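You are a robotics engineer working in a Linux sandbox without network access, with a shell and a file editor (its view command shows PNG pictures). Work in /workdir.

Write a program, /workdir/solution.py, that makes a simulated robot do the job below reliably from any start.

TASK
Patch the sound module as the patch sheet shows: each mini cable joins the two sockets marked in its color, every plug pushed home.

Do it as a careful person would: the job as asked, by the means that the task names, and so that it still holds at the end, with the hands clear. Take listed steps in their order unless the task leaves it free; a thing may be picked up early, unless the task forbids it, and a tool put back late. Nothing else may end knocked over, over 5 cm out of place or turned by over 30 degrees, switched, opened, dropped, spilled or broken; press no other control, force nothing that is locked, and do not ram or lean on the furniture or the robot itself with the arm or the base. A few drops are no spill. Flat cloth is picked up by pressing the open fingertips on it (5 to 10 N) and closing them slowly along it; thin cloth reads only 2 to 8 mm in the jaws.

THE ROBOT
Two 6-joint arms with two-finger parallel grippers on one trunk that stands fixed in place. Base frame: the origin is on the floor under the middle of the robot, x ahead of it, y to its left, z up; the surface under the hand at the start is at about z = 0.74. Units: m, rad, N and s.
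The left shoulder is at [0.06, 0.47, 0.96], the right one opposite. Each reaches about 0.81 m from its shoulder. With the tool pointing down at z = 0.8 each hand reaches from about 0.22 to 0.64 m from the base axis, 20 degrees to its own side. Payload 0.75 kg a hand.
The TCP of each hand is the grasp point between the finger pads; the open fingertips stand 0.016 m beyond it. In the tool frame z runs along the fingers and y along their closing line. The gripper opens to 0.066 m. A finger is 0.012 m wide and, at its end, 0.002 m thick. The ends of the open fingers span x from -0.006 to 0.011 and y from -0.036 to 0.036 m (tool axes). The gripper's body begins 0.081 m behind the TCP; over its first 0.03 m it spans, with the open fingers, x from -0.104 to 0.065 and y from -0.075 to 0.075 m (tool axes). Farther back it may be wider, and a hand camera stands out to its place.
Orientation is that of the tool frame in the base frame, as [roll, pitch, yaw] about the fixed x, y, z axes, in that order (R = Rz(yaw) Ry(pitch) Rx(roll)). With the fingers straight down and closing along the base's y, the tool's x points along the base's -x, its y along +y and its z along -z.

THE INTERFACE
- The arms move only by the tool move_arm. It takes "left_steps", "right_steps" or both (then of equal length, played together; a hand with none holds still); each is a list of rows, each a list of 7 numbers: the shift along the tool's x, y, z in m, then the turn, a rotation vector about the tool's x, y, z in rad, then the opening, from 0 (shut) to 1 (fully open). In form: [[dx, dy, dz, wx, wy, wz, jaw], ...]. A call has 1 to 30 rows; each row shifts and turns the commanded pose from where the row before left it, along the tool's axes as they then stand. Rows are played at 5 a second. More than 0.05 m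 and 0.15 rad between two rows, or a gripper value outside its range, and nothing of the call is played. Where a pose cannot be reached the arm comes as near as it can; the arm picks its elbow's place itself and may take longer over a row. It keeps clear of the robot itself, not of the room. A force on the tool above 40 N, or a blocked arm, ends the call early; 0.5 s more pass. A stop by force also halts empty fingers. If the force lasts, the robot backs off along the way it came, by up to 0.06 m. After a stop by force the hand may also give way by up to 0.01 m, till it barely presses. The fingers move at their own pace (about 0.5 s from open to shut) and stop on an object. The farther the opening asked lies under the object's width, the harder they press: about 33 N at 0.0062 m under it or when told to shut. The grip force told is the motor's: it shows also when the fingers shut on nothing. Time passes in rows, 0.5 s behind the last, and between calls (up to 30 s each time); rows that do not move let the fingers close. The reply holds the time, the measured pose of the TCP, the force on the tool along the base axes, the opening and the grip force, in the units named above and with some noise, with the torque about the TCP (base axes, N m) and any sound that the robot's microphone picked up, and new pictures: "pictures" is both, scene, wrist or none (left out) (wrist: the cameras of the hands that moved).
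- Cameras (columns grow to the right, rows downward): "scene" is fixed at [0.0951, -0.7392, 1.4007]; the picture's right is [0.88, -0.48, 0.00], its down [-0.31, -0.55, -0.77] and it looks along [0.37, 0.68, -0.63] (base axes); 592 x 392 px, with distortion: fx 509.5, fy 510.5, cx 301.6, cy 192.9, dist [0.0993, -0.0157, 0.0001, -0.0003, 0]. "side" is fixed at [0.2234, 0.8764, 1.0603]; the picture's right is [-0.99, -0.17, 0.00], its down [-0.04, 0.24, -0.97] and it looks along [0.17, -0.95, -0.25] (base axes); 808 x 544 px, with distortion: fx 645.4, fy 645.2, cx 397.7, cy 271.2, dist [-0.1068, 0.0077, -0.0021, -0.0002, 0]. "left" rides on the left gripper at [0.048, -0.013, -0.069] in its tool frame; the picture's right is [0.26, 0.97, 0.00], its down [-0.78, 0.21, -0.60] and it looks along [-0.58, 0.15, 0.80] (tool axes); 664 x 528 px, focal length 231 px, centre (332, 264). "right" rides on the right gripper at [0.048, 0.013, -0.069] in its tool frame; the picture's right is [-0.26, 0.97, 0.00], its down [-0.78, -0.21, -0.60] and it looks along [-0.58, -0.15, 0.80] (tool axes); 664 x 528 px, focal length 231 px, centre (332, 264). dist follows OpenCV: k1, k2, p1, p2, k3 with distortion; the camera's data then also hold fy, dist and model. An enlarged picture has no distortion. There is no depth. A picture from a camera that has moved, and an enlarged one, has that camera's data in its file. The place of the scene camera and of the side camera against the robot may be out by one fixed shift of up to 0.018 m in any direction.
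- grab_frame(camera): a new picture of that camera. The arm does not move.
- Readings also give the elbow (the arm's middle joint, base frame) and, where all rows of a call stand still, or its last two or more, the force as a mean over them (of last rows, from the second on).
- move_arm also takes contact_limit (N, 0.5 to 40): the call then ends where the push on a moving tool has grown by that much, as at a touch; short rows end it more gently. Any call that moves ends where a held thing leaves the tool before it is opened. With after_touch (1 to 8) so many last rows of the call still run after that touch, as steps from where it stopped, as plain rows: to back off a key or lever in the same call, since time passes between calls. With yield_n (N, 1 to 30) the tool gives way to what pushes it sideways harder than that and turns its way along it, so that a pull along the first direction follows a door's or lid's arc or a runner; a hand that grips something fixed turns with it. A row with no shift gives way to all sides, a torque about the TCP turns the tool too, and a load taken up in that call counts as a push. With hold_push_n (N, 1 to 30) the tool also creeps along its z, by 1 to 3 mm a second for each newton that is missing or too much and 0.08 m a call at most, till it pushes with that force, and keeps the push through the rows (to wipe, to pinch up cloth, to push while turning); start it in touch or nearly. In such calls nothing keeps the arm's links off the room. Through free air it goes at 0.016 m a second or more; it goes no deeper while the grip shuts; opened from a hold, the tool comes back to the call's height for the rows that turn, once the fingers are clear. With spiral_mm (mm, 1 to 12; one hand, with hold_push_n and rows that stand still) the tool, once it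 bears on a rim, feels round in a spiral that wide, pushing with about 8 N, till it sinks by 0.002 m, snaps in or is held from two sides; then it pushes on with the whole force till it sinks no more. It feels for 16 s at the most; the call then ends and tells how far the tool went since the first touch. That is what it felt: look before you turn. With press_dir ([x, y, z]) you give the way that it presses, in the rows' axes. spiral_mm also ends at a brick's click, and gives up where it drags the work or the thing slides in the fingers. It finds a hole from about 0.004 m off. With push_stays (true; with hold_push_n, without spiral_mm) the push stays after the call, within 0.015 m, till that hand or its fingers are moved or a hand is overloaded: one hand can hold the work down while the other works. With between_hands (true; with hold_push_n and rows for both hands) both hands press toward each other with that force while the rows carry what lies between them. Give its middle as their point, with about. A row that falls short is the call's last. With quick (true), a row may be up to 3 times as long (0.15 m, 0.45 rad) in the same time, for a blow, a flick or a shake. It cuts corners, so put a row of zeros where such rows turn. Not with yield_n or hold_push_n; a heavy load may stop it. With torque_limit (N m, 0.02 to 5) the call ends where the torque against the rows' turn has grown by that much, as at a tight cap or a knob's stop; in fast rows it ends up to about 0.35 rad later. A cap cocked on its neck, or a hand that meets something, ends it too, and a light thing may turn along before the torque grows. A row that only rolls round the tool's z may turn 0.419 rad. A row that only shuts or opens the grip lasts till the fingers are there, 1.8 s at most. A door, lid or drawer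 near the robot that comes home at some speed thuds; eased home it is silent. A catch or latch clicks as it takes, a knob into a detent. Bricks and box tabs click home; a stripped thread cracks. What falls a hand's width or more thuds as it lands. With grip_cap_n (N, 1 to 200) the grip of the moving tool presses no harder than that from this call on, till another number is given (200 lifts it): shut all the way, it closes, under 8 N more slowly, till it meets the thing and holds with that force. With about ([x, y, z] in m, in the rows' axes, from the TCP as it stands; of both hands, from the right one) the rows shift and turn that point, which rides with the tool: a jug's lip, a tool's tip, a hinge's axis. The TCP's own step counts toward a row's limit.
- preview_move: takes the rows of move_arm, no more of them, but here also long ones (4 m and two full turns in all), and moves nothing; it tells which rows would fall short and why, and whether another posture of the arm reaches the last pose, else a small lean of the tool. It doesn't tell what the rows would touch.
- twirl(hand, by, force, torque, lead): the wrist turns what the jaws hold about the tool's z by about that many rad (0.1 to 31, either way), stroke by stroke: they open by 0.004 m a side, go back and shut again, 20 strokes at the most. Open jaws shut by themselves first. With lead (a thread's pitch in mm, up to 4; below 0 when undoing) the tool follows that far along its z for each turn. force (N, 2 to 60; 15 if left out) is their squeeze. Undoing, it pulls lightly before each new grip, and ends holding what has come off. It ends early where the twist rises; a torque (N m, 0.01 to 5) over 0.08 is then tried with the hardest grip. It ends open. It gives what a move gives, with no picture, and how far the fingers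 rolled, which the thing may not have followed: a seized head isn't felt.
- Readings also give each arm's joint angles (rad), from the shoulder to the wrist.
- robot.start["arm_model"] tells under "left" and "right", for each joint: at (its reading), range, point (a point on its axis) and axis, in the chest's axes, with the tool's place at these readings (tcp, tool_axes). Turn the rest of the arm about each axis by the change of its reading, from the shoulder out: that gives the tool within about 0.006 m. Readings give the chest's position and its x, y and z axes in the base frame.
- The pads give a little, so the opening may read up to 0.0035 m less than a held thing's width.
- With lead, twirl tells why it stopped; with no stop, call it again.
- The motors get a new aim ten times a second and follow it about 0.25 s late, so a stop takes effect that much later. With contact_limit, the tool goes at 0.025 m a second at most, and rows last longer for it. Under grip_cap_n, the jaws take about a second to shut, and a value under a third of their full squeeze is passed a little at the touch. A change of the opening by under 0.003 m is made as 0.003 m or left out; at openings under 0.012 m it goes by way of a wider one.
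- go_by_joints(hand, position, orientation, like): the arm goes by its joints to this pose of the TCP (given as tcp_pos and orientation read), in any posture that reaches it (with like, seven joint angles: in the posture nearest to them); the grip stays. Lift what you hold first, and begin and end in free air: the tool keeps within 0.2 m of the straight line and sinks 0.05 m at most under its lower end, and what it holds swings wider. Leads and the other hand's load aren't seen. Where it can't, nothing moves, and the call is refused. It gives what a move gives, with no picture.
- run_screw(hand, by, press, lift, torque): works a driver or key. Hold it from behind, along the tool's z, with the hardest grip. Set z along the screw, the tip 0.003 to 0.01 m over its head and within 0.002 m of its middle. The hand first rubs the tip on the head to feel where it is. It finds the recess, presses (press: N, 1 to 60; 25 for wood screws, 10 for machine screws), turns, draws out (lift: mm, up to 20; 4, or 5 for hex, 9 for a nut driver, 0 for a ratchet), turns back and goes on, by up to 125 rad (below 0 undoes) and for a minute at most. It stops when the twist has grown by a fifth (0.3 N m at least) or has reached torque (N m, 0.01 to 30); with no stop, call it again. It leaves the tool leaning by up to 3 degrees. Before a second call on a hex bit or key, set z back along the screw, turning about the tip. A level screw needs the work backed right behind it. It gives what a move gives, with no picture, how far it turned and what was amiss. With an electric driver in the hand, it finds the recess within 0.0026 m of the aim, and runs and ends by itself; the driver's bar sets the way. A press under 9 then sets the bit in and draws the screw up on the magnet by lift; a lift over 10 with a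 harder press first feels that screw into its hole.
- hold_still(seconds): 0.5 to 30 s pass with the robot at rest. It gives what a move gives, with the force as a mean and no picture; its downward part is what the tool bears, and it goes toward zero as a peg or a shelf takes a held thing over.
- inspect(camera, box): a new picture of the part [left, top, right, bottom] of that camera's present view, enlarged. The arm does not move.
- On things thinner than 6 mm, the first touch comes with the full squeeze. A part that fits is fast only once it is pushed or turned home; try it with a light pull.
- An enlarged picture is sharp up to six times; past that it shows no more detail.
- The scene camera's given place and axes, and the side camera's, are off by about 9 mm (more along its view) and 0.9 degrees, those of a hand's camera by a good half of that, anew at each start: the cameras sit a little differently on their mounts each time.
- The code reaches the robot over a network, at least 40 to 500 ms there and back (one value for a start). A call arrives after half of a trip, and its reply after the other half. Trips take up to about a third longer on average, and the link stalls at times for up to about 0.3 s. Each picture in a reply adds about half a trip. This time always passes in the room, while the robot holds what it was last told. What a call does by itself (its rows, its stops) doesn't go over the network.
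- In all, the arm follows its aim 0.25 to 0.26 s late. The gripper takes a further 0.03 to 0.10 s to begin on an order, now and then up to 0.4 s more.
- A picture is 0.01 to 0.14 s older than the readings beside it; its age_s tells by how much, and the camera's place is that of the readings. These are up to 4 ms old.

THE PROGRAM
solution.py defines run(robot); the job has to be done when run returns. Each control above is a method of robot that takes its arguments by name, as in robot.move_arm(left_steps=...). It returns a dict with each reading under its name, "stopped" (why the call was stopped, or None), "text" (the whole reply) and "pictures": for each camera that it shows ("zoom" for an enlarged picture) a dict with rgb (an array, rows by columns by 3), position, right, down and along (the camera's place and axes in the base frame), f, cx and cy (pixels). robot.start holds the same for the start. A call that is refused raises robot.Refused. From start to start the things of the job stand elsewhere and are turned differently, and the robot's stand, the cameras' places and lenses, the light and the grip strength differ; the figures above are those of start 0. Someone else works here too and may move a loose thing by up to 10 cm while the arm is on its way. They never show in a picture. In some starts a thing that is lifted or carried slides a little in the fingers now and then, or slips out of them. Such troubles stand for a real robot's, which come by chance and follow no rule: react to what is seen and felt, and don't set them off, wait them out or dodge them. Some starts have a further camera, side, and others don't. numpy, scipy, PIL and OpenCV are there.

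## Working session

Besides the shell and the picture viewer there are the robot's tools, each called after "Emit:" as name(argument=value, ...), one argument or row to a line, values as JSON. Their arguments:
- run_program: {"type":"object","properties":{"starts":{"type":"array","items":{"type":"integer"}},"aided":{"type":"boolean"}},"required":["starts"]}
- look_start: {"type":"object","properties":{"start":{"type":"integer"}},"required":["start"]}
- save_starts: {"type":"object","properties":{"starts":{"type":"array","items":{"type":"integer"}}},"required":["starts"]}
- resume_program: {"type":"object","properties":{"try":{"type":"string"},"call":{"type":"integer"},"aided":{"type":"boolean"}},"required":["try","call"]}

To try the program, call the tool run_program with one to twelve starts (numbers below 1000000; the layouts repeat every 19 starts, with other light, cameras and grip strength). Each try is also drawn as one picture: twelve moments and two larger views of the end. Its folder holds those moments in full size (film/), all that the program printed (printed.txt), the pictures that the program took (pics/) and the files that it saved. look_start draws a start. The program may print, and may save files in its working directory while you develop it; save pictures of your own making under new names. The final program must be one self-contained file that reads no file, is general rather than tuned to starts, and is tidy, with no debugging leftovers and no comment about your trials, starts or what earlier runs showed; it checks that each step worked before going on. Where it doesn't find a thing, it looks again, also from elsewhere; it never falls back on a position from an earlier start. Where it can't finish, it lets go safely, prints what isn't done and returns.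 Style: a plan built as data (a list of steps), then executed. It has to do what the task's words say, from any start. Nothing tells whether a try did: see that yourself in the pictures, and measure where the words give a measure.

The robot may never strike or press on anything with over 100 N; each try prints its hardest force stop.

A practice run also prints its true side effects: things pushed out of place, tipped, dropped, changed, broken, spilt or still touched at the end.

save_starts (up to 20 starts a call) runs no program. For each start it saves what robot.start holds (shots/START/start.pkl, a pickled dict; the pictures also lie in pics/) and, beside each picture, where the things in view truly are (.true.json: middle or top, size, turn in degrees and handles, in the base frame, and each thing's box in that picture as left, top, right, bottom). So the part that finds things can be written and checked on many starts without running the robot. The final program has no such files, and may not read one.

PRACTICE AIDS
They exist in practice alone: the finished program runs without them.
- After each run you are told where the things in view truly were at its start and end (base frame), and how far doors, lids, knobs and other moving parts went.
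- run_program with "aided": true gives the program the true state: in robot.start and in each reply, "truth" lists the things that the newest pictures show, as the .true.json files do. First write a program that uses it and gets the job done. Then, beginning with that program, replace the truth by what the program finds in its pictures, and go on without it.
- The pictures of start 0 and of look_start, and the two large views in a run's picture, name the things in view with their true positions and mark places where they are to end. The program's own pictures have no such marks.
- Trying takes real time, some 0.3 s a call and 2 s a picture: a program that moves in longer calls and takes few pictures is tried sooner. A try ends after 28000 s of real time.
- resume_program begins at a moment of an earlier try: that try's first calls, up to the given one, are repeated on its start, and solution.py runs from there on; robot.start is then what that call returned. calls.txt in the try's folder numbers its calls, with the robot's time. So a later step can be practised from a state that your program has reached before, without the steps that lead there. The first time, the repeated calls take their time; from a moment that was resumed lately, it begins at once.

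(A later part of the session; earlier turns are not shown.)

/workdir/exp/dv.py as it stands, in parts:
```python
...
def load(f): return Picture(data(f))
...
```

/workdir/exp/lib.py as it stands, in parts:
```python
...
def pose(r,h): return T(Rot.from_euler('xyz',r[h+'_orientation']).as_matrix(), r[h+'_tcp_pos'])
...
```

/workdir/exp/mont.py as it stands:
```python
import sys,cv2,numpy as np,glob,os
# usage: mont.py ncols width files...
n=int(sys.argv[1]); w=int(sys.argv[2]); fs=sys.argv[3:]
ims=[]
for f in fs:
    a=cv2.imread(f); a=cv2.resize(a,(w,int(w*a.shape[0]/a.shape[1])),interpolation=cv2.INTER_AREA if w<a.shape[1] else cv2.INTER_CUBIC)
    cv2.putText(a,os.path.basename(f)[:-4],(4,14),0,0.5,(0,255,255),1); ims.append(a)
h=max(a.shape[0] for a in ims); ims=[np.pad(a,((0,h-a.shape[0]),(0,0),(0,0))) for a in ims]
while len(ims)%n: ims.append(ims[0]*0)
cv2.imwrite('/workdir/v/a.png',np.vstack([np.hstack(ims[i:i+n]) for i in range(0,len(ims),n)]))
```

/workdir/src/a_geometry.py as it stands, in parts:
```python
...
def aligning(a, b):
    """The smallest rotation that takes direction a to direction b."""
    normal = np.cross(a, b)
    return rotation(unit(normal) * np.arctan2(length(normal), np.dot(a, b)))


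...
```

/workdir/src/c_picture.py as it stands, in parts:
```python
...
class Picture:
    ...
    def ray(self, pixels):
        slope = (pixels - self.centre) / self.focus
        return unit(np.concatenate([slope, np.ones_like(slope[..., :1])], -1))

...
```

```bash
cd /workdir && cat src/g_rig.py dev/hook.py dev/d1.py build.py exp/dv.py
```

```text
# ------------------------------------------------------------ moving, looking

ROW_SHIFT, ROW_TURN, CALL_ROWS = 0.047, 0.142, 30
CABLE_REACH = 0.225


class Rig:
    """Both arms: straight moves, routes around obstacles, grips and pictures."""

    def __init__(self, robot, world):
        self.robot, self.world = robot, world
        self.arms = [Arm(name, robot.start) for name in HANDS]

    def other(self, arm):
        return self.arms[arm is self.arms[0]]

    def call(self, **arguments):
        """One call of move_arm; takes in its readings and notices a lost grip."""
        reply = self.robot.move_arm(**arguments)
        for arm in self.arms:
            arm.read(reply)
        return reply

    def check_grips(self):
        for arm in self.arms:
            if arm.grip and arm.opening < arm.grip.width / 2:
                colour, arm.grip = arm.grip.colour, None
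                raise Trouble(f"the {colour} cable slipped out of the {arm.name} hand")

    def play(self, tracks, pace=0.85, **options):
        """Play joint tracks of equal length, one for each moving arm; pace is the share of full speed."""
        aims = {arm: arm.aims(track) for arm, track in tracks.items()}
        steps = np.array([arm.steps(aim) for arm, aim in aims.items()])
        sizes = np.maximum(length(steps[..., :3]) / ROW_SHIFT, length(steps[..., 3:]) / ROW_TURN).max(0)
        way = np.r_[0, np.cumsum(sizes + 1e-9)]
        marks = np.linspace(0, way[-1], int(way[-1] / pace) + 2)
        aims = {arm: np.transpose([np.interp(marks, way, joint) for joint in aim.T]) for arm, aim in aims.items()}
        for first in range(0, len(marks) - 1, CALL_ROWS):
            parts = {arm: aim[first:first + CALL_ROWS + 1] for arm, aim in aims.items()}
            reply = self.call(**options, **{arm.name + "_steps": [[*row, arm.jaw] for row in arm.steps(part).tolist()]
                                            for arm, part in parts.items()})
            astray = max(length(arm.links(part[-1])[0][:3, 3] - arm.pose[:3, 3]) for arm, part in parts.items())
            for arm, part in parts.items():
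                arm.lead = np.clip(part[-1] - arm.joints, -JOINT_PLAY, JOINT_PLAY) * (not reply["stopped"])
            self.check_grips()
            if reply["stopped"] or astray > 0.04:
                raise Trouble(f"a move ended early ({reply['stopped'] or 'it fell short'})")

    def straight(self, arm, pose, pace=0.6):
        """Move the tool along a straight line."""
        joints, margin = arm.solve(blend(arm.pose, pose, np.linspace(0, 1, 13)[1:]))
        if margin.min() < -0.12 or abs(np.diff([arm.joints, *joints], axis=0)).max() > 0.6:
            raise Trouble(f"the {arm.name} hand cannot go straight there")
        self.play({arm: joints}, pace)

    def tether(self, places):
        """The length spanned by a cable that is held at both ends, for the hands at these places."""
        ends = [place for arm, place in zip(self.arms, places) if arm.grip]
        held = [arm.grip.colour for arm in self.arms if arm.grip]
        ends += [self.world.socket(socket) + 0.02 * Z for socket, colour in self.world.seated.items() if colour in held]
        return length(ends[0] - ends[1]) if len(ends) == 2 else np.zeros(np.shape(places[0])[:-1])

    def route(self, goals, floor=0.0):
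        """Move arms to joint goals, bowing the way up or inward as far as it needs to stay clear."""
        parts = np.linspace(0, 1, 33)
        bow = np.sin(np.pi * parts)[:, None] ** 0.7
        plain = [arm.joints + np.outer(parts, goals.get(arm, arm.joints) - arm.joints) for arm in self.arms]
        ways = []
        for arm, track in zip(self.arms, plain):
            poses = arm.links(track)[0]
            inward = unit((arm.shoulder - poses[:, :3, 3]) * (1, 1, 0))
            ways.append([])
            for up, back in itertools.product((0, 0.03, 0.07, 0.12, -0.04), (0, 0.04, 0.08, 0.13)) if arm in goals else [(0, 0)]:
                bowed = shift(bow * (up * Z + back * inward)) @ poses
                joints, margin = arm.solve(bowed)
                if (up, back) == (0, 0):
                    joints = track
                elif margin.min() < min(0, margin[0]) - 0.02 or abs(np.diff(joints, axis=0)).max() > 0.35:
                    continue
                gaps = self.world.gaps(*arm.spheres(joints)).min(1)
                lack = shortfall(gaps, 0.035) + shortfall(bowed[:, 2, 3] - floor, 0)
                ways[-1].append((joints, bowed[:, :3, 3], lack, abs(up) + back))
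        choices = []
        for pair in sorted(itertools.product(*ways), key=lambda pair: pair[0][3] + pair[1][3]):
            tracks, places, lacks, detours = zip(*pair)
            lack = sum(lacks) + shortfall(CABLE_REACH - self.tether(places), 0)
            if not choices or lack < min(choices)[0]:
                lack += shortfall(gap_between(self.arms, tracks), 0.04)
                choices.append((lack, len(choices), tracks))
                if lack < 0.003:
                    break
        lack, _, tracks = min(choices)
        if lack > 0.025:
            raise Trouble("there is no clear way for the hands")
        self.play({arm: track[1:] for arm, track in zip(self.arms, tracks) if arm in goals})

    def set_jaw(self, arm, opening):
        """Open or shut the fingers where the hand stands."""
        arm.jaw = opening / FULL_OPENING
        self.call(**{arm.name + "_steps": [[0, 0, 0, 0, 0, 0, arm.jaw]]})

    def look(self, arm, target=None, size=0.0):
        """A picture from the hand, enlarged to about size metres around a target; fingers marked as hidden."""
        if target is None:
            picture = Picture(self.robot.grab_frame(camera=arm.name)["pictures"][arm.name])
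        else:
            point, lens = carry(inverse(arm.pose @ arm.mount), target), arm.lens
            half = lens.size / 2 * min(1, size * lens.focus / max(point[2], 0.05) / lens.size[1])
            middle = np.clip(lens.pixel(point), half, lens.size - half)
            box = np.r_[middle - half, middle + half].round().astype(int).tolist()
            picture = Picture(self.robot.inspect(camera=arm.name, box=box)["pictures"]["zoom"])
        picture.pose = arm.pose @ arm.mount
        for sign in [-arm.side] if arm.grip else [-1, 1]:
            picture.hide(carry(inverse(arm.mount), finger_corners(arm.opening, sign)))
        return picture


def shortfall(gaps, wanted):
    """How far gaps along a way fall below what is wanted, or below what its two ends have."""
    return max(0, (np.minimum(wanted, np.minimum(gaps[0], gaps[-1])) - gaps).max())


def cheapest(arm, poses, costs, what):
    """The joints of the reachable pose with the least cost; costs is a function of joints."""
    joints, margin = arm.solve(poses)
    reachable = margin > 0
    if not reachable.any():
        raise Trouble(f"the {arm.name} hand cannot reach {what}")
    total = costs(joints) + (1 - margin / 0.25).clip(0) ** 2
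    return joints[np.where(reachable, total, np.inf).argmin()]

import pickle, traceback, time
np.set_printoptions(precision=4, suppress=True, linewidth=190)
class Spy:
    def __init__(s, robot): s.r, s.n, s.job, s.start, s.Refused = robot, 0, None, robot.start, robot.Refused
    def __getattr__(s, name):
        def f(**kw):
            s.n += 1
            r = getattr(s.r, name)(**kw)
            if 'time' in r: s.t = r['time']
            if s.job:
                pickle.dump(dict(n=s.n, name=name, kw=kw, text=r['text'], world=vars(s.job.world), arms=[{k: (vars(v) | {'hold': None} if k == 'grip' and v else v) for k, v in vars(a).items() if k != 'lens'} for a in s.job.arms]), open('log.pkl', 'ab'))
            if 'heard' in r['text'] and 'hold_push_n' not in kw: print('   HEARD', s.n, r['text'][r['text'].index('heard'):][:40].split('\n')[0])
            return r
        return f
def traced(job, spy, names):
    for name in names:
        def wrap(f, name=name):
            def g(*a, **k):
                print(f'[{spy.n} t={getattr(spy, "t", 0):.0f}] {name}', *[getattr(x, 'name', x) for x in a if isinstance(x, (str, tuple, Arm))])
                return f(*a, **k)
            return g
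        setattr(job, name, wrap(getattr(job, name)))
import pickle, traceback, time
np.set_printoptions(precision=4, suppress=True, linewidth=190)
class Spy:
    def __init__(s, robot): s.r, s.n, s.job, s.start, s.Refused = robot, 0, None, robot.start, robot.Refused
    def __getattr__(s, name):
        def f(**kw):
            s.n += 1
            r = getattr(s.r, name)(**kw)
            if 'time' in r: s.t = r['time']
            if s.job:
                pickle.dump(dict(n=s.n, name=name, kw=kw, text=r['text'], world=vars(s.job.world), arms=[{k: (vars(v) | {'hold': None} if k == 'grip' and v else v) for k, v in vars(a).items() if k != 'lens'} for a in s.job.arms]), open('log.pkl', 'ab'))
            if 'heard' in r['text'] and 'hold_push_n' not in kw: print('   HEARD', s.n, r['text'][r['text'].index('heard'):][:40].split('\n')[0])
            return r
        return f
def traced(job, spy, names):
    for name in names:
        def wrap(f, name=name):
            def g(*a, **k):
                print(f'[{spy.n} t={getattr(spy, "t", 0):.0f}] {name}', *[getattr(x, 'name', x) for x in a if isinstance(x, (str, tuple, Arm))])
                return f(*a, **k)
            return g
        setattr(job, name, wrap(getattr(job, name)))
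def run(robot):
    spy = Spy(robot); job = spy.job = Job(spy); traced(job, spy, ['pick', 'lift', 'take_hanging', 'take', 'plug_in', 'push_home'])
    try:
        job.find_module(); patch = job.read_sheet(); job.find_cables(patch)
        print(job.world.panel[:3, 3], job.world.sheet[:3, 3], patch, {k: v.round(2) for k, v in job.lying.items()})
        for c in ['yellow']: job.patch(c, patch[c])
    except Exception: traceback.print_exc(limit=-3, file=__import__('sys').stdout)
import sys,glob
parts=sorted(glob.glob('/workdir/src/[a-z]_*.py'))
code=''.join(open(p).read() for p in parts)
open('/workdir/exp/core.py','w').write(code)
if len(sys.argv)>1:
    open('/workdir/solution.py','w').write(code+('' if sys.argv[1]=='final' else '\n\n'+open(sys.argv[1]).read()))
import sys; sys.path.insert(0,'/workdir/exp')
from core import *; import json,glob,pickle,time
np.set_printoptions(precision=4, suppress=True, linewidth=170)
def data(f):
    d=json.load(open(f[:-4]+'.json')); d['rgb']=cv2.imread(f)[:,:,::-1].copy(); return d
def load(f): return Picture(data(f))
def pics(run): return [f for f in sorted(glob.glob(f'/workdir/runs/{run}/pics/*.png')) if '/000_' not in f]
def dots(im,U,col=(0,255,0),r=1):
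    for u in np.reshape(U,(-1,2)):
        if abs(u).max()<3000: cv2.circle(im,tuple(np.round(u*8).astype(int)),int(8*r),col,-1,cv2.LINE_AA,3)
def mont(ims,n,w,name='a'):
    ims=[cv2.resize(a,(w,int(w*a.shape[0]/a.shape[1])),interpolation=cv2.INTER_AREA if w<a.shape[1] else cv2.INTER_CUBIC) for a in ims]
    h=max(a.shape[0] for a in ims); ims=[np.pad(a,((0,h-a.shape[0]),(0,0),(0,0))) for a in ims]
    while len(ims)%n: ims.append(ims[0]*0)
    cv2.imwrite(f'/workdir/v/{name}.png',np.vstack([np.hstack(ims[i:i+n]) for i in range(0,len(ims),n)]))
def text(im,t,y=18,s=0.7): cv2.putText(im,str(t),(4,y),0,s,(0,0,0),4); cv2.putText(im,str(t),(4,y),0,s,(0,255,255),1)
```

```bash
cd /workdir && cat src/h_job.py
```

```text
# -------------------------------------------------------------------- the job

class Hold:
    """A way to hold a cable's end.

    angle is that between the fingers and the pin, which leans toward the camera; the fingers
    meet the axis so far back from the pin's tip, and so deep along their own length.
    """

    def __init__(self, angle, back, depth, width):
        self.angle, self.back, self.width = angle, back, width
        self.point = np.array([FINGER_MIDDLE, 0, FINGER_END - depth])

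    def tool(self, plug, closing, angle=None, back=None):
        """Tool poses that hold the plug so, with the fingers closing nearest to the given directions."""
        axis = plug[:3, 2]
        angle = np.asarray(self.angle if angle is None else angle)[..., None]
        y = unit(closing - np.multiply.outer(closing @ axis, axis))
        z = axis * np.cos(angle) + np.cross(axis, y) * np.sin(angle)
        axes = np.stack(np.broadcast_arrays(np.cross(y, z), y, z), -1)
        return frame(axes, on_axis(plug, self.back if back is None else back) - axes @ self.point)

    def plug(self, angle=None, back=None):
        """The plug's frame in the tool frame."""
        return plug_frame(self.point, about(Y, self.angle if angle is None else angle)[:, 2],
                          self.back if back is None else back)


PICK = Hold(90 * DEG, PLUG_MIDDLE, 0.005, 0.011)
INSERT = Hold(48 * DEG, 0.033, 0.011, 0.011)
CORD = Hold(90 * DEG, 0.078, 0.010, 0.002)
NARROW = 0.028


class Grip:
    """What a hand holds: a cable's colour, the hold, and the plug's frame in the tool frame."""

    def __init__(self, colour, hold, plug):
        self.colour, self.hold, self.plug, self.width = colour, hold, plug, hold.width


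def retracted(pose, distance):
    return pose @ shift(-distance * Z)


def travel(arm, joints):
    return abs(joints - arm.joints).max(-1)


def facing(plug):
    """A frame at the plug's middle with x along its pin and z toward the origin, as far as that goes."""
    middle, x = on_axis(plug, PLUG_MIDDLE), plug[:3, 2]
    y = unit(np.cross(x, middle))
    return frame(np.transpose([x, y, np.cross(x, y)]), middle)


def levelled(camera, board, slope=0.0):
    """A board's pose in the base frame, with the tilt error of the camera's pose taken out."""
    seen = camera @ board
    up = seen[:3, :3] @ (np.sin(slope), 0, np.cos(slope))
    return shift(camera[:3, 3]) @ frame(aligning(up, Z)) @ shift(-camera[:3, 3]) @ seen


class Job:
    def __init__(self, robot):
        self.world = World()
        self.rig = Rig(robot, self.world)
        self.arms = self.rig.arms
        self.lying = {}

    # ---- finding things

    def view(self, arm, target, distance, pitch=0.0, heading=0.0):
        """Joints that point the hand at a target from a distance, near the wished pitch and heading."""
        turns, tilts, rolls, ways = combinations(np.arange(-90, 91, 15) * DEG, np.arange(-15, 46, 7.5) * DEG,
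                                                 np.arange(-90, 91, 15) * DEG, distance * np.array([1, 1.2, 1.45]))
        poses = frame(attitude(heading + turns, pitch + tilts, rolls), target) @ shift(np.outer(-ways, Z) - 0.02 * X)
        wished = attitude(heading, pitch)
        costs = 3 * length(poses[:, :3, 2] - wished[:, 2]) + length(poses[:, :3, 0] - wished[:, 0]) + 2 * ways / distance
        return cheapest(arm, poses, lambda joints: costs + 3 * self.world.crowding(arm, joints, room=0.06), "a view")

    def home(self, arm):
        return arm.solve(frame(attitude(-0.5 * arm.side, 25 * DEG), (0.3, 0.24 * arm.side, 1.1)))[0]

    def find_module(self):
        """Find the panel from above, and see where each camera sits on its hand."""
        guess, panels, unseen = shift((0.43, 0, PANEL_Z)), [], list(self.arms)
        for pitch, x in ((8, 0.32), (-5, 0.3), (25, 0.34), (15, 0.26)):
            self.rig.route({arm: arm.solve(frame(attitude(0, pitch * DEG), (x, 0.13 * arm.side, 1.1)))[0]
                            for arm in self.arms})
            for arm in self.arms:
                picture = self.rig.look(arm)
                picture.hidden[:] = 0
                mount = find_mount(picture, arm.mount, arm.opening) if arm in unseen else None
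                if mount is not None:
                    arm.mount = mount
                    unseen.remove(arm)
                camera = arm.pose @ arm.mount
                panel = PANEL.find(picture, inverse(camera) @ guess, 0.17)
                if panel is not None:
                    panels.append(levelled(camera, panel))
            if len(panels) >= 2 and not unseen:
                break
        places = np.array([panel[:3, 3] for panel in panels])
        if unseen or not panels or np.ptp(places, axis=0).max() > 0.06:
            raise Trouble("the module was not seen clearly")
        turn = np.mean([rotation_vector(panel)[2] for panel in panels])
        self.world.panel = frame(about(Z, turn), [*places.mean(0)[:2], PANEL_Z])

    def read_sheet(self):
        """Find the sheet behind the module and read which sockets each colour joins."""
        guess = frame(about(Y, -SHEET_SLOPE), self.world.panel[:3, 3] + (0.22, 0, 0.135))
        self.world.sheet = guess @ shift(0.04 * Z)
        for arm in sorted(self.arms, key=lambda arm: -arm.side * guess[1, 3]) * 2:
            other = self.rig.other(arm)
            self.rig.route({arm: self.view(arm, guess[:3, 3], 0.36, 60 * DEG), other: self.home(other)})
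            picture = self.rig.look(arm, guess[:3, 3] - 0.02 * Z, 0.46)
            sheet = SHEET.find(picture, inverse(picture.pose) @ guess, 0.13)
            if sheet is None:
                continue
            guess = levelled(picture.pose, sheet, SHEET_SLOPE)
            guess[2, 3] = TABLE_Z - SHEET_FOOT * np.sin(SHEET_SLOPE)
            self.world.sheet = guess
            discs = picture.pixel(carry(sheet, SHEET.dots[:, None] + 0.004 * about(Z, np.arange(6))[..., 0]))
            if not (picture.shows(discs) & picture.clear(discs)).all():
                continue
            shares = {colour: sample(picture.likeness(colour), discs).mean(1) for colour in COLOURS}
            patch = {colour: [socket for socket, part in zip(SOCKETS, share) if part > 0.6]
                     for colour, share in shares.items() if share.max() > 0.6}
            if patch and all(len(sockets) == 2 for sockets in patch.values()):
                return patch
        raise Trouble("the patch sheet could not be read")

    def plugs_in(self, picture, colour, plane, spread, swing, scales, slack):
        """Plugs of a colour in a picture, as frames in the base frame; plane is where to expect them."""
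        likeness, plane = picture.likeness(colour), inverse(picture.pose) @ plane
        fits = [fit_plug(picture, likeness, plug, plane, slack)
                for plug in spot_plugs(picture, likeness, plane, spread, swing, scales)]
        return [picture.pose @ plug for plug, share in sorted(fits, key=lambda fit: -fit[1]) if share > 0.58]

    def lying_plugs(self, picture, colour, place, spread):
        """Plugs of a colour that lie around a place, on the table or on the module."""
        plane = shift([*place[:2], TABLE_Z + 0.008])
        return self.plugs_in(picture, colour, plane, spread, np.pi, (1, 1.2), (0.015, 0.15))

    def search_places(self):
        return [carry(self.world.panel, (x, y, TABLE_Z - PANEL_Z))
                for x, y in ((-0.03, 0.3), (-0.03, -0.3), (-0.14, 0.1), (-0.14, -0.1), (0.08, 0.27), (0.08, -0.27),
                             (-0.14, 0.4), (-0.14, -0.4), (0.03, 0))]

    def nearer_arm(self, place):
        return min(self.arms, key=lambda arm: length(place - arm.shoulder))

    def find_cables(self, colours):
        """Look at the table on both sides of the module and note where the plugs lie."""
        places = dict(zip(self.arms, self.search_places()))
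        self.rig.route({arm: self.view(arm, place, 0.3, 5 * DEG) for arm, place in places.items()})
        for arm, place in places.items():
            picture = self.rig.look(arm, place, 0.42)
            for colour in colours:
                plugs = self.lying_plugs(picture, colour, place, 0.22)[:2]
                if plugs:
                    self.lying[colour] = np.mean([on_axis(plug, PLUG_MIDDLE) for plug in plugs], 0)

    # ---- picking a cable off the table

    def pick_options(self, picture, plug):
        """The best way to pick a lying plug, as (cost, arm, joints, angle, back)."""
        rolls, angles, backs = combinations(np.arange(-30, 31, 10) * DEG, np.arange(60, 121, 10) * DEG, (0.022, 0.027, 0.032))
        across = unit(np.cross(Z, plug[:3, 2]))
        poses = PICK.tool(plug, about(plug[:3, 2], rolls) @ -across, angles, backs)
        along, aside = combinations(np.linspace(-0.009, 0.009, 13), np.r_[-0.017:-0.0065:0.001, 0.007:0.0175:0.001])
        under_fingers = on_axis(plug, backs[:, None] + along) + np.outer(aside, across) - 0.003 * Z
        cables = np.max([picture.likeness(colour) for colour in COLOURS], 0)
        clutter = (sample(cables, picture.pixel(carry(inverse(picture.pose), under_fingers))) > 0.6).mean(1)
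        options = []
        for arm in self.arms:
            joints, margin = arm.solve(poses)
            margin = np.minimum(margin, arm.solve(retracted(poses, 0.08))[1])
            costs = (4 * rolls ** 2 + 2 * (angles - PICK.angle) ** 2 + 30 * abs(backs - PICK.back) + 15 * clutter
                     + self.world.crowding(arm, joints, NARROW) + (1 - margin / 0.25).clip(0) ** 2
                     + np.where(margin > 0, 0, np.inf) + length(plug[:3, 3] - arm.shoulder))
            best = costs.argmin()
            options.append((costs[best], arm, poses[best], angles[best], backs[best]))
        return min(options, key=lambda option: option[0])

    def search(self, colour):
        """Look for the cable where it last lay, then around the module; returns a picture and its plugs."""
        for place in ([self.lying[colour]] if colour in self.lying else []) + self.search_places():
            arm = self.nearer_arm(place)
            other = self.rig.other(arm)
            arm.jaw = 1.0
            self.rig.route({arm: self.view(arm, place, 0.15), other: self.home(other)})
            picture = self.rig.look(arm, place, 0.24)
            plugs = self.lying_plugs(picture, colour, place, 0.15)[:2]
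            if plugs:
                self.lying[colour] = np.mean([on_axis(plug, PLUG_MIDDLE) for plug in plugs], 0)
                return picture, plugs
        raise Trouble(f"the {colour} cable was not found")

    def pick(self, colour):
        """Pick the cable up by one of its plugs and lift it till the other one hangs free."""
        picture, plugs = self.search(colour)
        options = [(*self.pick_options(picture, plug), plug) for plug in plugs]
        cost, arm, pose, angle, back, plug = min(options, key=lambda option: option[0])
        if cost > 12:
            raise Trouble(f"no {colour} plug can be reached")
        other = self.rig.other(arm)
        arm.jaw = 0.04 / FULL_OPENING
        self.rig.route({arm: arm.solve(retracted(pose, 0.07))[0], other: self.home(other)})
        closing = pose[:3, 1]
        for height in (0.022, 0.022, 0.022, 0.022):
            picture = self.rig.look(arm, on_axis(plug, PLUG_MIDDLE), 0.1)
            plane = frame(about(Z, np.arctan2(plug[1, 2], plug[0, 2])), on_axis(plug, PLUG_MIDDLE))
            seen = self.plugs_in(picture, colour, plane, 0.02, 24 * DEG, (0.9, 1, 1.1), (0.01, 0.15))
            if not seen:
                raise Trouble(f"the {colour} plug is no longer where it lay")
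            plug = min(seen, key=lambda seen: length(seen[:3, 3] - plug[:3, 3]))
            flat = plug_frame(on_axis(plug, back), unit(plug[:3, 2] * (1, 1, 0)), back)
            pose = PICK.tool(flat, closing, angle, back)
            miss = inverse(arm.pose) @ retracted(pose, height)
            if length(miss[:2, 3]) < 0.004 and abs(miss[2, 3]) < 0.012 and length(rotation_vector(miss)) < 6 * DEG:
                break
            self.rig.straight(arm, retracted(pose, height))
        arm.jaw = NARROW / FULL_OPENING
        self.rig.straight(arm, shift(-0.002 * Z) @ pose, pace=0.2)
        self.close_on(arm, colour, PICK, PICK.plug(angle, back))
        self.rig.straight(arm, shift(0.06 * Z) @ arm.pose, pace=0.3)
        self.lift(arm)

    def close_on(self, arm, colour, hold, plug):
        self.rig.set_jaw(arm, 0)
        if not 0.5 * hold.width < arm.opening < hold.width + 0.003:
            missed = arm.opening
            self.rig.set_jaw(arm, NARROW)
            self.rig.straight(arm, retracted(arm.pose, 0.06))
            raise Trouble(f"the {arm.name} hand missed the {colour} cable (it shut to {1000 * missed:.0f} mm)")
        arm.grip = Grip(colour, hold, plug)

    def lift(self, arm):
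        """Raise the held end, as nearly straight up as the arm can, till the cable hangs clear."""
        outward = unit((arm.pose[:3, 3] - arm.shoulder) * (1, 1, 0))
        pitches, reaches = combinations(np.arange(0, 81, 10) * DEG, np.arange(-0.15, 0.151, 0.03))
        poses = frame(about(np.cross(outward, Z), pitches) @ arm.pose[:3, :3],
                      arm.pose[:3, 3] * (1, 1, 0) + 1.2 * Z + np.outer(reaches, outward))
        costs = pitches + 15 * abs(reaches)
        self.rig.route({arm: cheapest(arm, poses, lambda joints: costs + self.world.crowding(arm, joints), "up")})

    # ---- taking the hanging end

    def presenting(self, arm):
        """Joints that hold the cable's end high over the middle, and where its other plug will hang."""
        hanging = np.array([0.31, 0.02 * arm.side, 0.97])
        turns, pitches, rolls = combinations(np.arange(-100, -19, 10) * DEG * arm.side, np.arange(40, 101, 10) * DEG,
                                             np.arange(-165, 166, 15) * DEG)
        axes = attitude(turns, pitches, rolls)
        leaving = axes @ -arm.grip.plug[:3, 2]
        cable_end = hanging + np.outer(0.265 - 0.035 * leaving[:, 2], Z) - 0.045 * leaving * (1, 1, 0)
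        poses = frame(axes, cable_end - axes @ on_axis(arm.grip.plug, PLUG_END))
        costs = 4 * (leaving[:, 2] - 0.15).clip(0) + abs(turns + 65 * DEG * arm.side) + abs(pitches - 70 * DEG)
        return cheapest(arm, poses, lambda joints: costs + 0.5 * travel(arm, joints), "the middle"), hanging

    def approach(self, arm, plug, hold, distance):
        """Joints that stand a distance short of holding a plug, on the arm's own side of it."""
        closing = np.cross(Z, unit((plug[:3, 3] - arm.shoulder) * (1, 1, 0)))
        turns = np.arange(-40, 41, 10) * DEG
        poses = retracted(hold.tool(plug, about(Z, turns) @ closing), distance)
        return cheapest(arm, poses, lambda joints: abs(turns) + self.world.crowding(arm, joints), "the hanging plug")

    def take(self, arm, colour, hold, plug, spread):
        """Home in on a plug that hangs or stands about there, and shut the fingers on it."""
        closing = arm.pose[:3, 1]
        for distance in (0.05, 0.015, 0, 0, 0, 0, 0, 0):
            picture = self.rig.look(arm, on_axis(plug, PLUG_MIDDLE), 2 * spread + 0.06)
            plane = picture.pose @ facing(inverse(picture.pose) @ plug)
            scales = (0.64, 0.8, 1, 1.25, 1.55) if spread > 0.04 else (0.88, 1, 1.14)
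            seen = self.plugs_in(picture, colour, plane, spread, 36 * DEG, scales, (spread, 0.2))
            if not seen:
                raise Trouble(f"the free {colour} plug was not seen")
            plug, spread = seen[0], 0.025
            pose = hold.tool(plug, closing)
            miss = inverse(arm.pose) @ pose
            offset = carry(miss, hold.point) - hold.point
            print('   take', distance, (offset * 1e3).round(1), np.degrees(rotation_vector(miss)).round(1), plug[:3, 2].round(2))  # DEV
            if length(offset * (1, 0.4, 1)) < 0.0022 and length(rotation_vector(miss)) < 4 * DEG:
                break
            self.rig.straight(arm, retracted(pose, distance))
        else:
            if length(offset * (1, 0.4, 1)) > 0.005:
                raise Trouble(f"the free {colour} plug does not keep still")
        self.close_on(arm, colour, hold, inverse(arm.pose) @ plug)
        if hold is INSERT:
            self.see_grip(arm)

    def see_grip(self, arm):
        """Measure how the plug sits in the fingers."""
        picture = self.rig.look(arm, carry(arm.pose, on_axis(arm.grip.plug, 0.022)), 0.06)
        self.fit_grip(arm, picture)

    def fit_grip(self, arm, picture):
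        tool, likeness = inverse(arm.mount), picture.likeness(arm.grip.colour)
        between = tool @ frame(about(X, np.pi / 2))
        held = arm.grip.plug
        held = tool @ plug_frame(held[:3, 3] * (1, 0, 1), unit(held[:3, 2] * (1, 0, 1)))
        fits = [fit_plug(picture, likeness, held @ shift(slide * Z), between, (0.0004, 0.008)) for slide in (0, -0.006, 0.006)]
        plug, share = max(fits, key=lambda fit: fit[1])
        if share > 0.5:
            arm.grip.plug = arm.mount @ plug
        g = arm.grip.plug; print('   grip', round(share, 2), (g[:3, 3] * 1e3).round(1), np.degrees(np.arctan2(g[:2, 2], g[2, 2])).round(1))  # DEV
        return share > 0.5

    def take_hanging(self, holder, hold):
        """Let the cable hang from one hand and take its free end with the other."""
        taker = self.rig.other(holder)
        goal, place = self.presenting(holder)
        plug = plug_frame(place, -Z, PLUG_MIDDLE)
        if taker.grip:
            self.rig.straight(holder, shift(0.04 * Z) @ retracted(holder.pose, 0.03))
            self.rig.route({holder: goal, taker: self.approach(taker, plug, INSERT, 0.14)})
            taker.grip = None
            self.rig.set_jaw(taker, FULL_OPENING)
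            self.rig.robot.hold_still(seconds=1.5)
        else:
            taker.jaw = 1.0
            self.rig.route({holder: goal, taker: self.approach(taker, plug, INSERT, 0.14)}, floor=1.17)
        self.take(taker, holder.grip.colour, hold, plug, 0.09)

    # ---- plugging in

    def seat(self, arm, socket, held, plugs=()):
        """The best tool pose that has the held plug home in a socket, and its cost."""
        headings = np.arange(-110, 111, 5) * DEG
        upright = aligning(held[:3, 2], -Z) @ np.eye(3)
        axes = about(Z, headings - np.arctan2(upright[1, 2], upright[0, 2])) @ upright
        poses = frame(axes, self.world.socket(socket) - PIN * Z - axes @ held[:3, 3])
        joints, margin = arm.solve(poses)
        margin = np.minimum(margin, arm.solve(shift(0.04 * Z) @ poses)[1])
        costs = (2 * self.world.crowding(arm, joints, 0.02, 0.025, plugs) + 3 * (1 - margin / 0.4).clip(0) ** 2
                 + 0.5 * (headings - joints[:, 0]) ** 2 + 0.3 * headings ** 2 + np.where(margin > 0, 0, np.inf))
        return poses[costs.argmin()], costs.min()

    def share_out(self, sockets):
        """The order of a cable's sockets and the hand for each, as a list of (socket, arm)."""
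        plans = []
        for (first, second), hands in itertools.product(itertools.permutations(sockets), itertools.product(self.arms, repeat=2)):
            cost = (self.seat(hands[0], first, INSERT.plug())[1] + self.seat(hands[1], second, INSERT.plug(), [first])[1]
                    + 3 * (hands[0] is hands[1]) + 0.1 * (second[0] - first[0])
                    + 5 * (hands[0].side - hands[1].side) * np.sign(first[1] - second[1]) * ((hands[0].side - hands[1].side) * (first[1] - second[1]) > 0))
            plans.append((cost, [(first, hands[0]), (second, hands[1])]))
        return min(plans, key=lambda plan: plan[0])[1]

    def waiting(self, arm, socket, busy, busy_postures):
        """Joints that hold the cable's second end ready, clear of the hand that plugs in the first."""
        pose = self.seat(arm, socket, INSERT.plug())[0]
        places = np.transpose(combinations(np.arange(-0.12, 0.031, 0.03), np.arange(-0.12, 0.121, 0.03), (0.12, 0.15, 0.18)))
        poses = shift(places) @ pose

        def costs(joints):
            gaps = np.min([gap_between((arm, busy), (joints, posture)) for posture in busy_postures], 0)
            span = length(poses[:, :3, 3] - busy.links(busy_postures[-1])[0][:3, 3])
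            return (5 * length(places) + 100 * (0.06 - gaps).clip(0) + 100 * (span - 0.2).clip(0)
                    + self.world.crowding(arm, joints))
        return cheapest(arm, poses, costs, "a place to wait")

    def plug_in(self, arm, socket, next_socket=None):
        """Carry the held plug over its socket, push it home, let go and back away."""
        colour, other = arm.grip.colour, self.rig.other(arm)
        pose, cost = self.seat(arm, socket, arm.grip.plug)
        if cost == np.inf:
            raise Trouble(f"the {arm.name} hand cannot reach its socket")
        hover = arm.solve(shift(0.09 * Z) @ retracted(pose, 0.03))[0]
        postures = [hover, arm.solve(pose)[0]]
        self.rig.route({arm: hover, other: self.waiting(other, next_socket, arm, postures) if other.grip else self.home(other)})
        self.line_up(arm, socket, pose)
        self.push_home(arm, socket)
        self.world.seated[socket], arm.grip = colour, None
        self.rig.set_jaw(arm, 0.024)
        self.rig.straight(arm, retracted(arm.pose, 0.09), pace=0.4)

    def line_up(self, arm, socket, pose):
        """By sight, bring the pin's tip just over the socket with the plug square to the panel."""
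        dot, panel, spread = PANEL.dots[SOCKETS.index(socket)], self.world.panel, 0.04
        for height in (0.035, 0.012, 0.004, 0.004, 0.004, 0.004, 0.004, 0.004):
            target = (carry(panel, dot) + carry(arm.pose, arm.grip.plug[:3, 3])) / 2
            picture = self.rig.look(arm, target, 0.3 if spread > 0.02 else 0.11)
            seen = PANEL.find(picture, inverse(picture.pose) @ panel, spread)
            if seen is None:
                raise Trouble("the panel was not seen")
            if spread < 0.02:
                self.fit_grip(arm, picture)
            panel, spread = picture.pose @ seen, 0.015
            plug = arm.pose @ arm.grip.plug
            offset = carry(inverse(panel), plug[:3, 3]) - dot
            turn = aligning(plug[:3, 2], -panel[:3, 2])
            print('   line', height, (offset * 1e3).round(1), np.degrees(rotation_vector(turn)).round(1), PANEL.last[1], round(PANEL.last[2], 2))  # DEV
            if length(offset[:2]) < 0.0012 and offset[2] < 0.008 and length(rotation_vector(turn)) < 2.5 * DEG:
                break
            way = self.world.panel[:3, :3] @ (height * Z - offset)
            self.rig.straight(arm, shift(plug[:3, 3] + way) @ frame(turn) @ shift(-plug[:3, 3]) @ arm.pose, pace=0.4)
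            panel = shift(panel[:3, :3] @ (height * Z - offset) * -1 + way) @ panel
        self.panel_seen = panel

    def push_home(self, arm, socket):
        reply = self.rig.call(**{arm.name + "_steps": [[0.0] * 7] * 3}, hold_push_n=28, spiral_mm=4,
                              press_dir=arm.grip.plug[:3, 2].tolist())
        arm.lead = np.zeros(6)
        print('   push', [l for l in reply['text'].split('\n') if not l.startswith(('left_', 'right_', 'chest', 'time'))], reply['stopped'], arm.force)  # DEV
        picture = self.rig.look(arm, carry(arm.pose, arm.grip.plug[:3, 3]), 0.11)
        self.fit_grip(arm, picture)
        seen = PANEL.find(picture, inverse(picture.pose) @ self.panel_seen, 0.015)
        if seen is not None:
            print('   seated', ((carry(inverse(picture.pose @ seen) @ arm.pose, arm.grip.plug[:3, 3]) - PANEL.dots[SOCKETS.index(socket)]) * 1e3).round(1))  # DEV
        if "snap" not in reply["text"]:
            raise Trouble("no snap")

    def patch(self, colour, sockets):
        plan = self.share_out(sockets)
        print(colour, [(s, a.name) for s, a in plan])  # DEV
        self.pick(colour)
        picker = next(arm for arm in self.arms if arm.grip)
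        self.take_hanging(picker, INSERT)
        self.take_hanging(self.rig.other(picker), INSERT)
        self.plug_in(plan[0][1], plan[0][0], plan[1][0])
        self.plug_in(plan[1][1], plan[1][0])
```

```bash
cd /workdir && python3 - <<'E'
import sys; sys.path.insert(0,'exp')
from dv import *
print(aligning(Z,-Z))
E
sed -i 's/    normal = np.cross(a, b)$/    normal = np.cross(a, b) + 1e-9 * X/' src/a_geometry.py && python3 build.py dev/d1.py && python3 - <<'E'
import sys; sys.path.insert(0,'/workdir/exp')
from dv import *
print(aligning(Z,-Z))
E
cat runs/012_start0/printed.txt; cut -c1-150 runs/012_start0/calls.txt
```

```text
[[1. 0. 0.]
 [0. 1. 0.]
 [0. 0. 1.]]
[[ 1.  0.  0.]
 [ 0. -1. -0.]
 [ 0.  0. -1.]]
[ 0.4701 -0.0048  0.785 ] [0.6894 0.0356 0.9184] {'yellow': [(1, 0), (1, 3)], 'green': [(1, 1), (1, 2)], 'red': [(0, 3), (2, 4)], 'purple': [(0, 1), (1, 4)], 'blue': [(0, 4), (2, 5)], 'orange': [(0, 2), (1, 5)]} {'yellow': array([0.4 , 0.36, 0.74]), 'green': array([0.5 , 0.2 , 0.74]), 'purple': array([0.35, 0.24, 0.74]), 'blue': array([ 0.39, -0.21,  0.73]), 'orange': array([ 0.4 , -0.37,  0.74])}
yellow [((1, 0), 'left'), ((1, 3), 'right')]
[8 t=8] pick yellow
[17 t=24] lift left
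[18 t=27] take_hanging left
Traceback (most recent call last):
  File "solution.py", line 1060, in take_hanging
    self.rig.route({holder: goal, taker: self.approach(taker, plug, INSERT, 0.14)}, floor=1.17)
                                         ~~~~~~~~~~~~~^^^^^^^^^^^^^^^^^^^^^^^^^^^
  File "solution.py", line 1003, in approach
    return cheapest(arm, poses, lambda joints: abs(turns) + self.world.crowding(arm, joints), "the hanging plug")
  File "solution.py", line 731, in cheapest
    raise Trouble(f"the {arm.name} hand cannot reach {what}")
<run_path>.Trouble: the right hand cannot reach the hanging plug
1 1.3 s move_arm
2 1.4 s grab_frame
3 1.9 s grab_frame
4 4.6 s move_arm
5 4.7 s inspect
6 7.7 s move_arm
7 7.8 s inspect
8 11.1 s inspect
9 16.3 s move_arm
10 16.4 s inspect
11 18.2 s move_arm
12 18.3 s inspect
13 19.7 s move_arm
14 19.8 s inspect
15 21.2 s move_arm
16 22.2 s move_arm
17 24.0 s move_arm
18 27.0 s move_arm
```

Emit:
run_program(
  starts=[0],
)

```text
start 0: the program ran to its end; ended at 34 s after 22 calls; force stops 0; side effects: yellow mini b is still touched; picture: runs/013_start0/film.png
truly, at the start (base frame, m): yellow mini cable middle [0.493, 0.395, 0.742]; yellow mini plug middle [0.394, 0.391, 0.745], turned -76.0 degrees; yellow mini plug middle [0.403, 0.354, 0.745], turned -76.0 degrees; green mini cable middle [0.554, 0.212, 0.742]; green mini plug middle [0.501, 0.23, 0.745], turned -100.0 degrees; green mini plug middle [0.494, 0.192, 0.745], turned -100.0 degrees; red mini cable middle [0.402, -0.258, 0.747]; red mini plug middle [0.305, -0.271, 0.745], turned -70.0 degrees; red mini plug middle [0.318, -0.306, 0.745], turned -70.0 degrees; purple mini cable middle [0.44, 0.289, 0.742]; purple mini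 plug middle [0.345, 0.263, 0.745], turned -64.0 degrees; purple mini plug middle [0.361, 0.229, 0.745], turned -64.0 degrees; blue mini cable middle [0.491, -0.252, 0.742]; blue mini plug middle [0.406, -0.2, 0.745], turned -110.0 degrees; blue mini plug middle [0.393, -0.236, 0.745], turned -110.0 degrees; orange mini cable middle [0.488, -0.416, 0.742]
truly, at the end (base frame, m): yellow mini cable middle [0.288, -0.008, 1.111]; yellow mini plug middle [0.249, -0.013, 0.945], turned 167.0 degrees; yellow mini plug middle [0.24, -0.013, 1.249], turned -38.0 degrees; green mini cable middle [0.554, 0.212, 0.742]; green mini plug middle [0.501, 0.23, 0.745], turned -100.0 degrees; green mini plug middle [0.494, 0.192, 0.745], turned -100.0 degrees; red mini cable middle [0.402, -0.258, 0.747]; red mini plug middle [0.305, -0.271, 0.745], turned -70.0 degrees; red mini plug middle [0.318, -0.306, 0.745], turned -70.0 degrees; purple mini cable middle [0.44, 0.289, 0.742]; purple mini plug middle [0.345, 0.263, 0.745], turned -64.0 degrees; purple mini plug middle [0.361, 0.229, 0.745], turned -64.0 degrees; blue mini cable middle [0.491, -0.252, 0.742]; blue mini plug middle [0.406, -0.2, 0.745], turned -110.0 degrees; blue mini plug middle [0.393, -0.236, 0.745], turned -110.0 degrees; orange mini cable middle [0.488, -0.416, 0.742]
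[ 0.4706 -0.0041  0.785 ] [0.6898 0.0356 0.9184] {'yellow': [(1, 0), (1, 3)], 'green': [(1, 1), (1, 2)], 'red': [(0, 3), (2, 4)], 'purple': [(0, 1), (1, 4)], 'blue': [(0, 4), (2, 5)], 'orange': [(0, 2), (1, 5)]} {'yellow': array([0.39, 0.36, 0.74]), 'green': array([0.5 , 0.2 , 0.74]), 'purple': array([0.35, 0.24, 0.74]), 'blue': array([ 0.39, -0.21,  0.73]), 'orange': array([ 0.4 , -0.37,  0.74])}
yellow [((1, 0), 'left'), ((1, 3), 'right')]
[8 t=8] pick yellow
[17 t=24] lift left
[18 t=28] take_hanging left
[19 t=31] take right yellow
   take 0.05 [ 30.5 153.6 370.5] [-18.   -0.3  19.9] [-0.41  0.2  -0.89]
Traceback (most recent call last):
  File "solution.py", line 1061, in take_hanging
    self.take(taker, holder.grip.colour, hold, plug, 0.09)
    ~~~~~~~~~^^^^^^^^^^^^^^^^^^^^^^^^^^^^^^^^^^^^^^^^^^^^^
  File "solution.py", line 1182, in g
    return f(*a, **k)
  File "solution.py", line 1014, in take
    raise Trouble(f"the free {colour} plug was not seen")
<run_path>.Trouble: the free yellow plug was not seen
```

```bash
cd /workdir && ls runs/013_start0/pics | tail -5; ls runs/013_start0/film; python3 exp/mont.py 2 600 $(ls runs/013_start0/pics/*.png | tail -2) $(ls runs/013_start0/film/* | tail -2)
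```

```text
016_zoom.png
024_zoom.json
024_zoom.png
027_zoom.json
027_zoom.png
00_0s.png
01_8s.png
02_8s.png
03_17s.png
04_17s.png
05_22s.png
06_22s.png
07_28s.png
08_28s.png
09_34s.png
10_34s.png
11_34s.png
```

View /workdir/v/a.png

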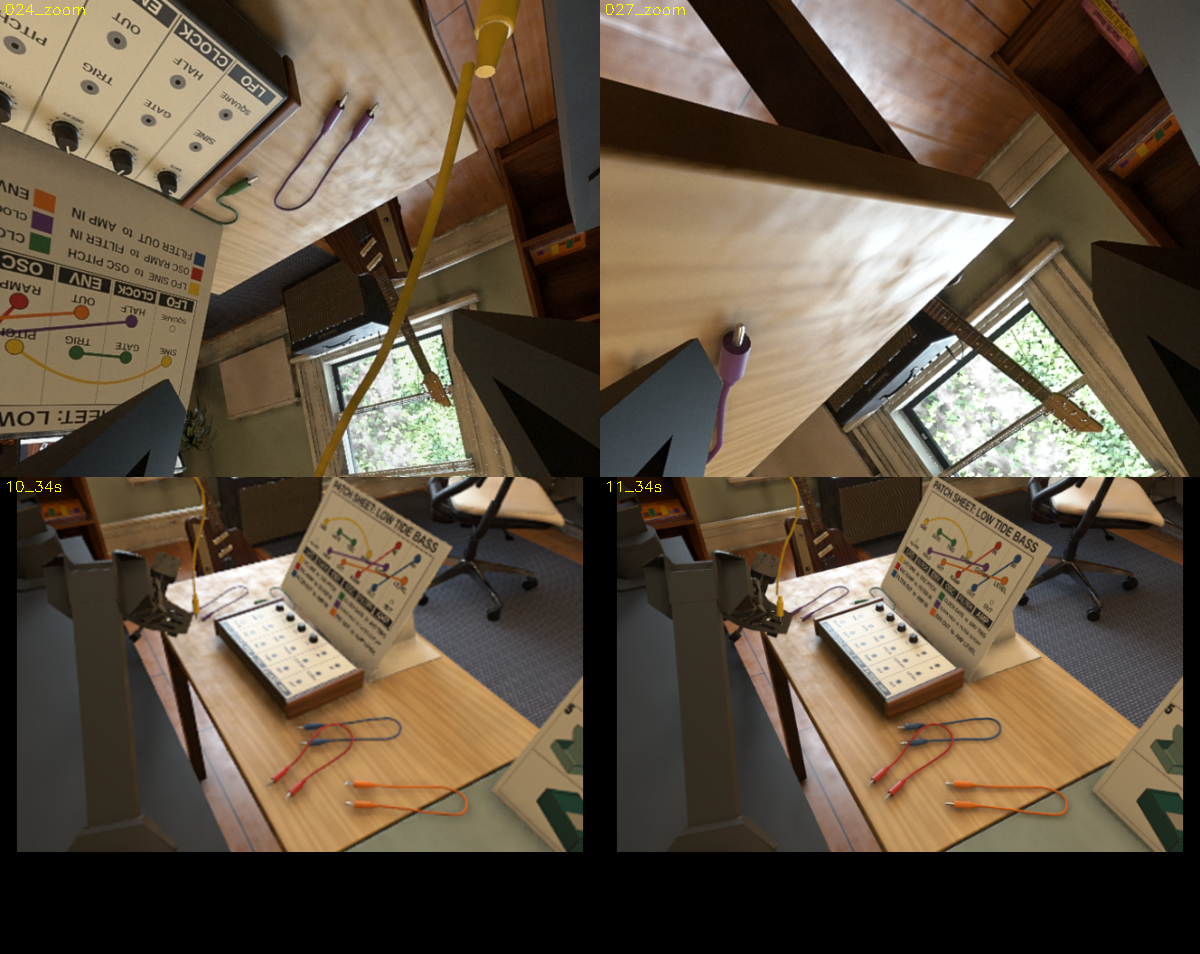

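```bash
cd /workdir && cat >> exp/dv.py <<'E'
def log(run):
    out=[]; f=open(f'/workdir/runs/{run}/log.pkl','rb')
    while True:
        try: out.append(pickle.load(f))
        except EOFError: return {e['n']:e for e in out}
E
python3 - <<'E'
import sys; sys.path.insert(0,'/workdir/exp')
from dv import *
L=log('013_start0')
for n in (19,20,21):
    e=L[n]; print(n,e['name'],{k:(v if 'steps' not in k else len(v)) for k,v in e['kw'].items()})
e=L[20]
for a in e['arms']: print(a['name'],a['pose'],a['joints'],a['grip'])
p=load('runs/013_start0/pics/024_zoom.png'); print(p.focus,p.centre,p.size,p.pose)
r=p.pose[:3,:3]@p.ray(np.array([495,25.])*664/600)
print(r, [p.pose[:3,3]+r*t for t in (.08,.1,.12)])
E
cp runs/013_start0/pics/024_zoom.png v/a.png
```

```text
19 move_arm {'left_steps': 12, 'right_steps': 12}
20 inspect {'camera': 'right', 'box': [154, 21, 503, 299]}
21 move_arm {'right_steps': 13}
left [[-0.8809 -0.3437  0.3255  0.2467]
 [-0.4164  0.2357 -0.8781  0.0015]
 [ 0.2251 -0.909  -0.3507  1.2494]
 [ 0.      0.      0.      1.    ]] [-1.1774 -0.1249  1.5136 -0.0698  0.5417 -1.7401] {'colour': 'yellow', 'hold': None, 'plug': array([[ 0.    ,  0.    ,  1.    ,  0.0315],
       [ 0.    ,  1.    , -0.    ,  0.    ],
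       [-1.    ,  0.    ,  0.    ,  0.011 ],
       [ 0.    ,  0.    ,  0.    ,  1.    ]]), 'width': 0.011}
right [[-0.3138 -0.8888  0.3341  0.26  ]
 [-0.6025  0.4583  0.6534 -0.0744]
 [-0.7339  0.0038 -0.6793  1.0724]
 [ 0.      0.      0.      1.    ]] [ 1.1048 -0.1907  1.9553 -0.0092  0.553   0.0175] None
438.4 [338.1 461. ] [664 528] [[-0.7791  0.2254  0.5849  0.2101]
 [ 0.5967 -0.019   0.8022 -0.1418]
 [ 0.1919  0.9741 -0.1197  1.0851]
 [ 0.      0.      0.      1.    ]]
[-0.0071  0.745  -0.6671] [array([ 0.2095, -0.0822,  1.0317]), array([ 0.2094, -0.0673,  1.0184]), array([ 0.2092, -0.0524,  1.0051])]
```

View /workdir/v/a.png

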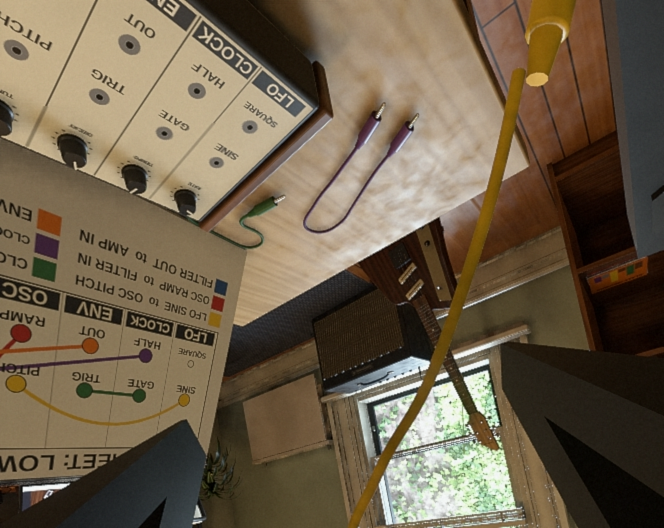

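```bash
cd /workdir && cat > solution.py <<'E'
def run(robot):
    for i in range(12):
        r = robot.grab_frame(camera='side')
        print(r.get('time'), [(t.get('name'), t.get('middle')) for t in r['truth'] if 'yellow' in str(t.get('name'))] if i else str(r['truth'])[:300])
        robot.hold_still(seconds=0.5)
E
```

```text
(no output)
```

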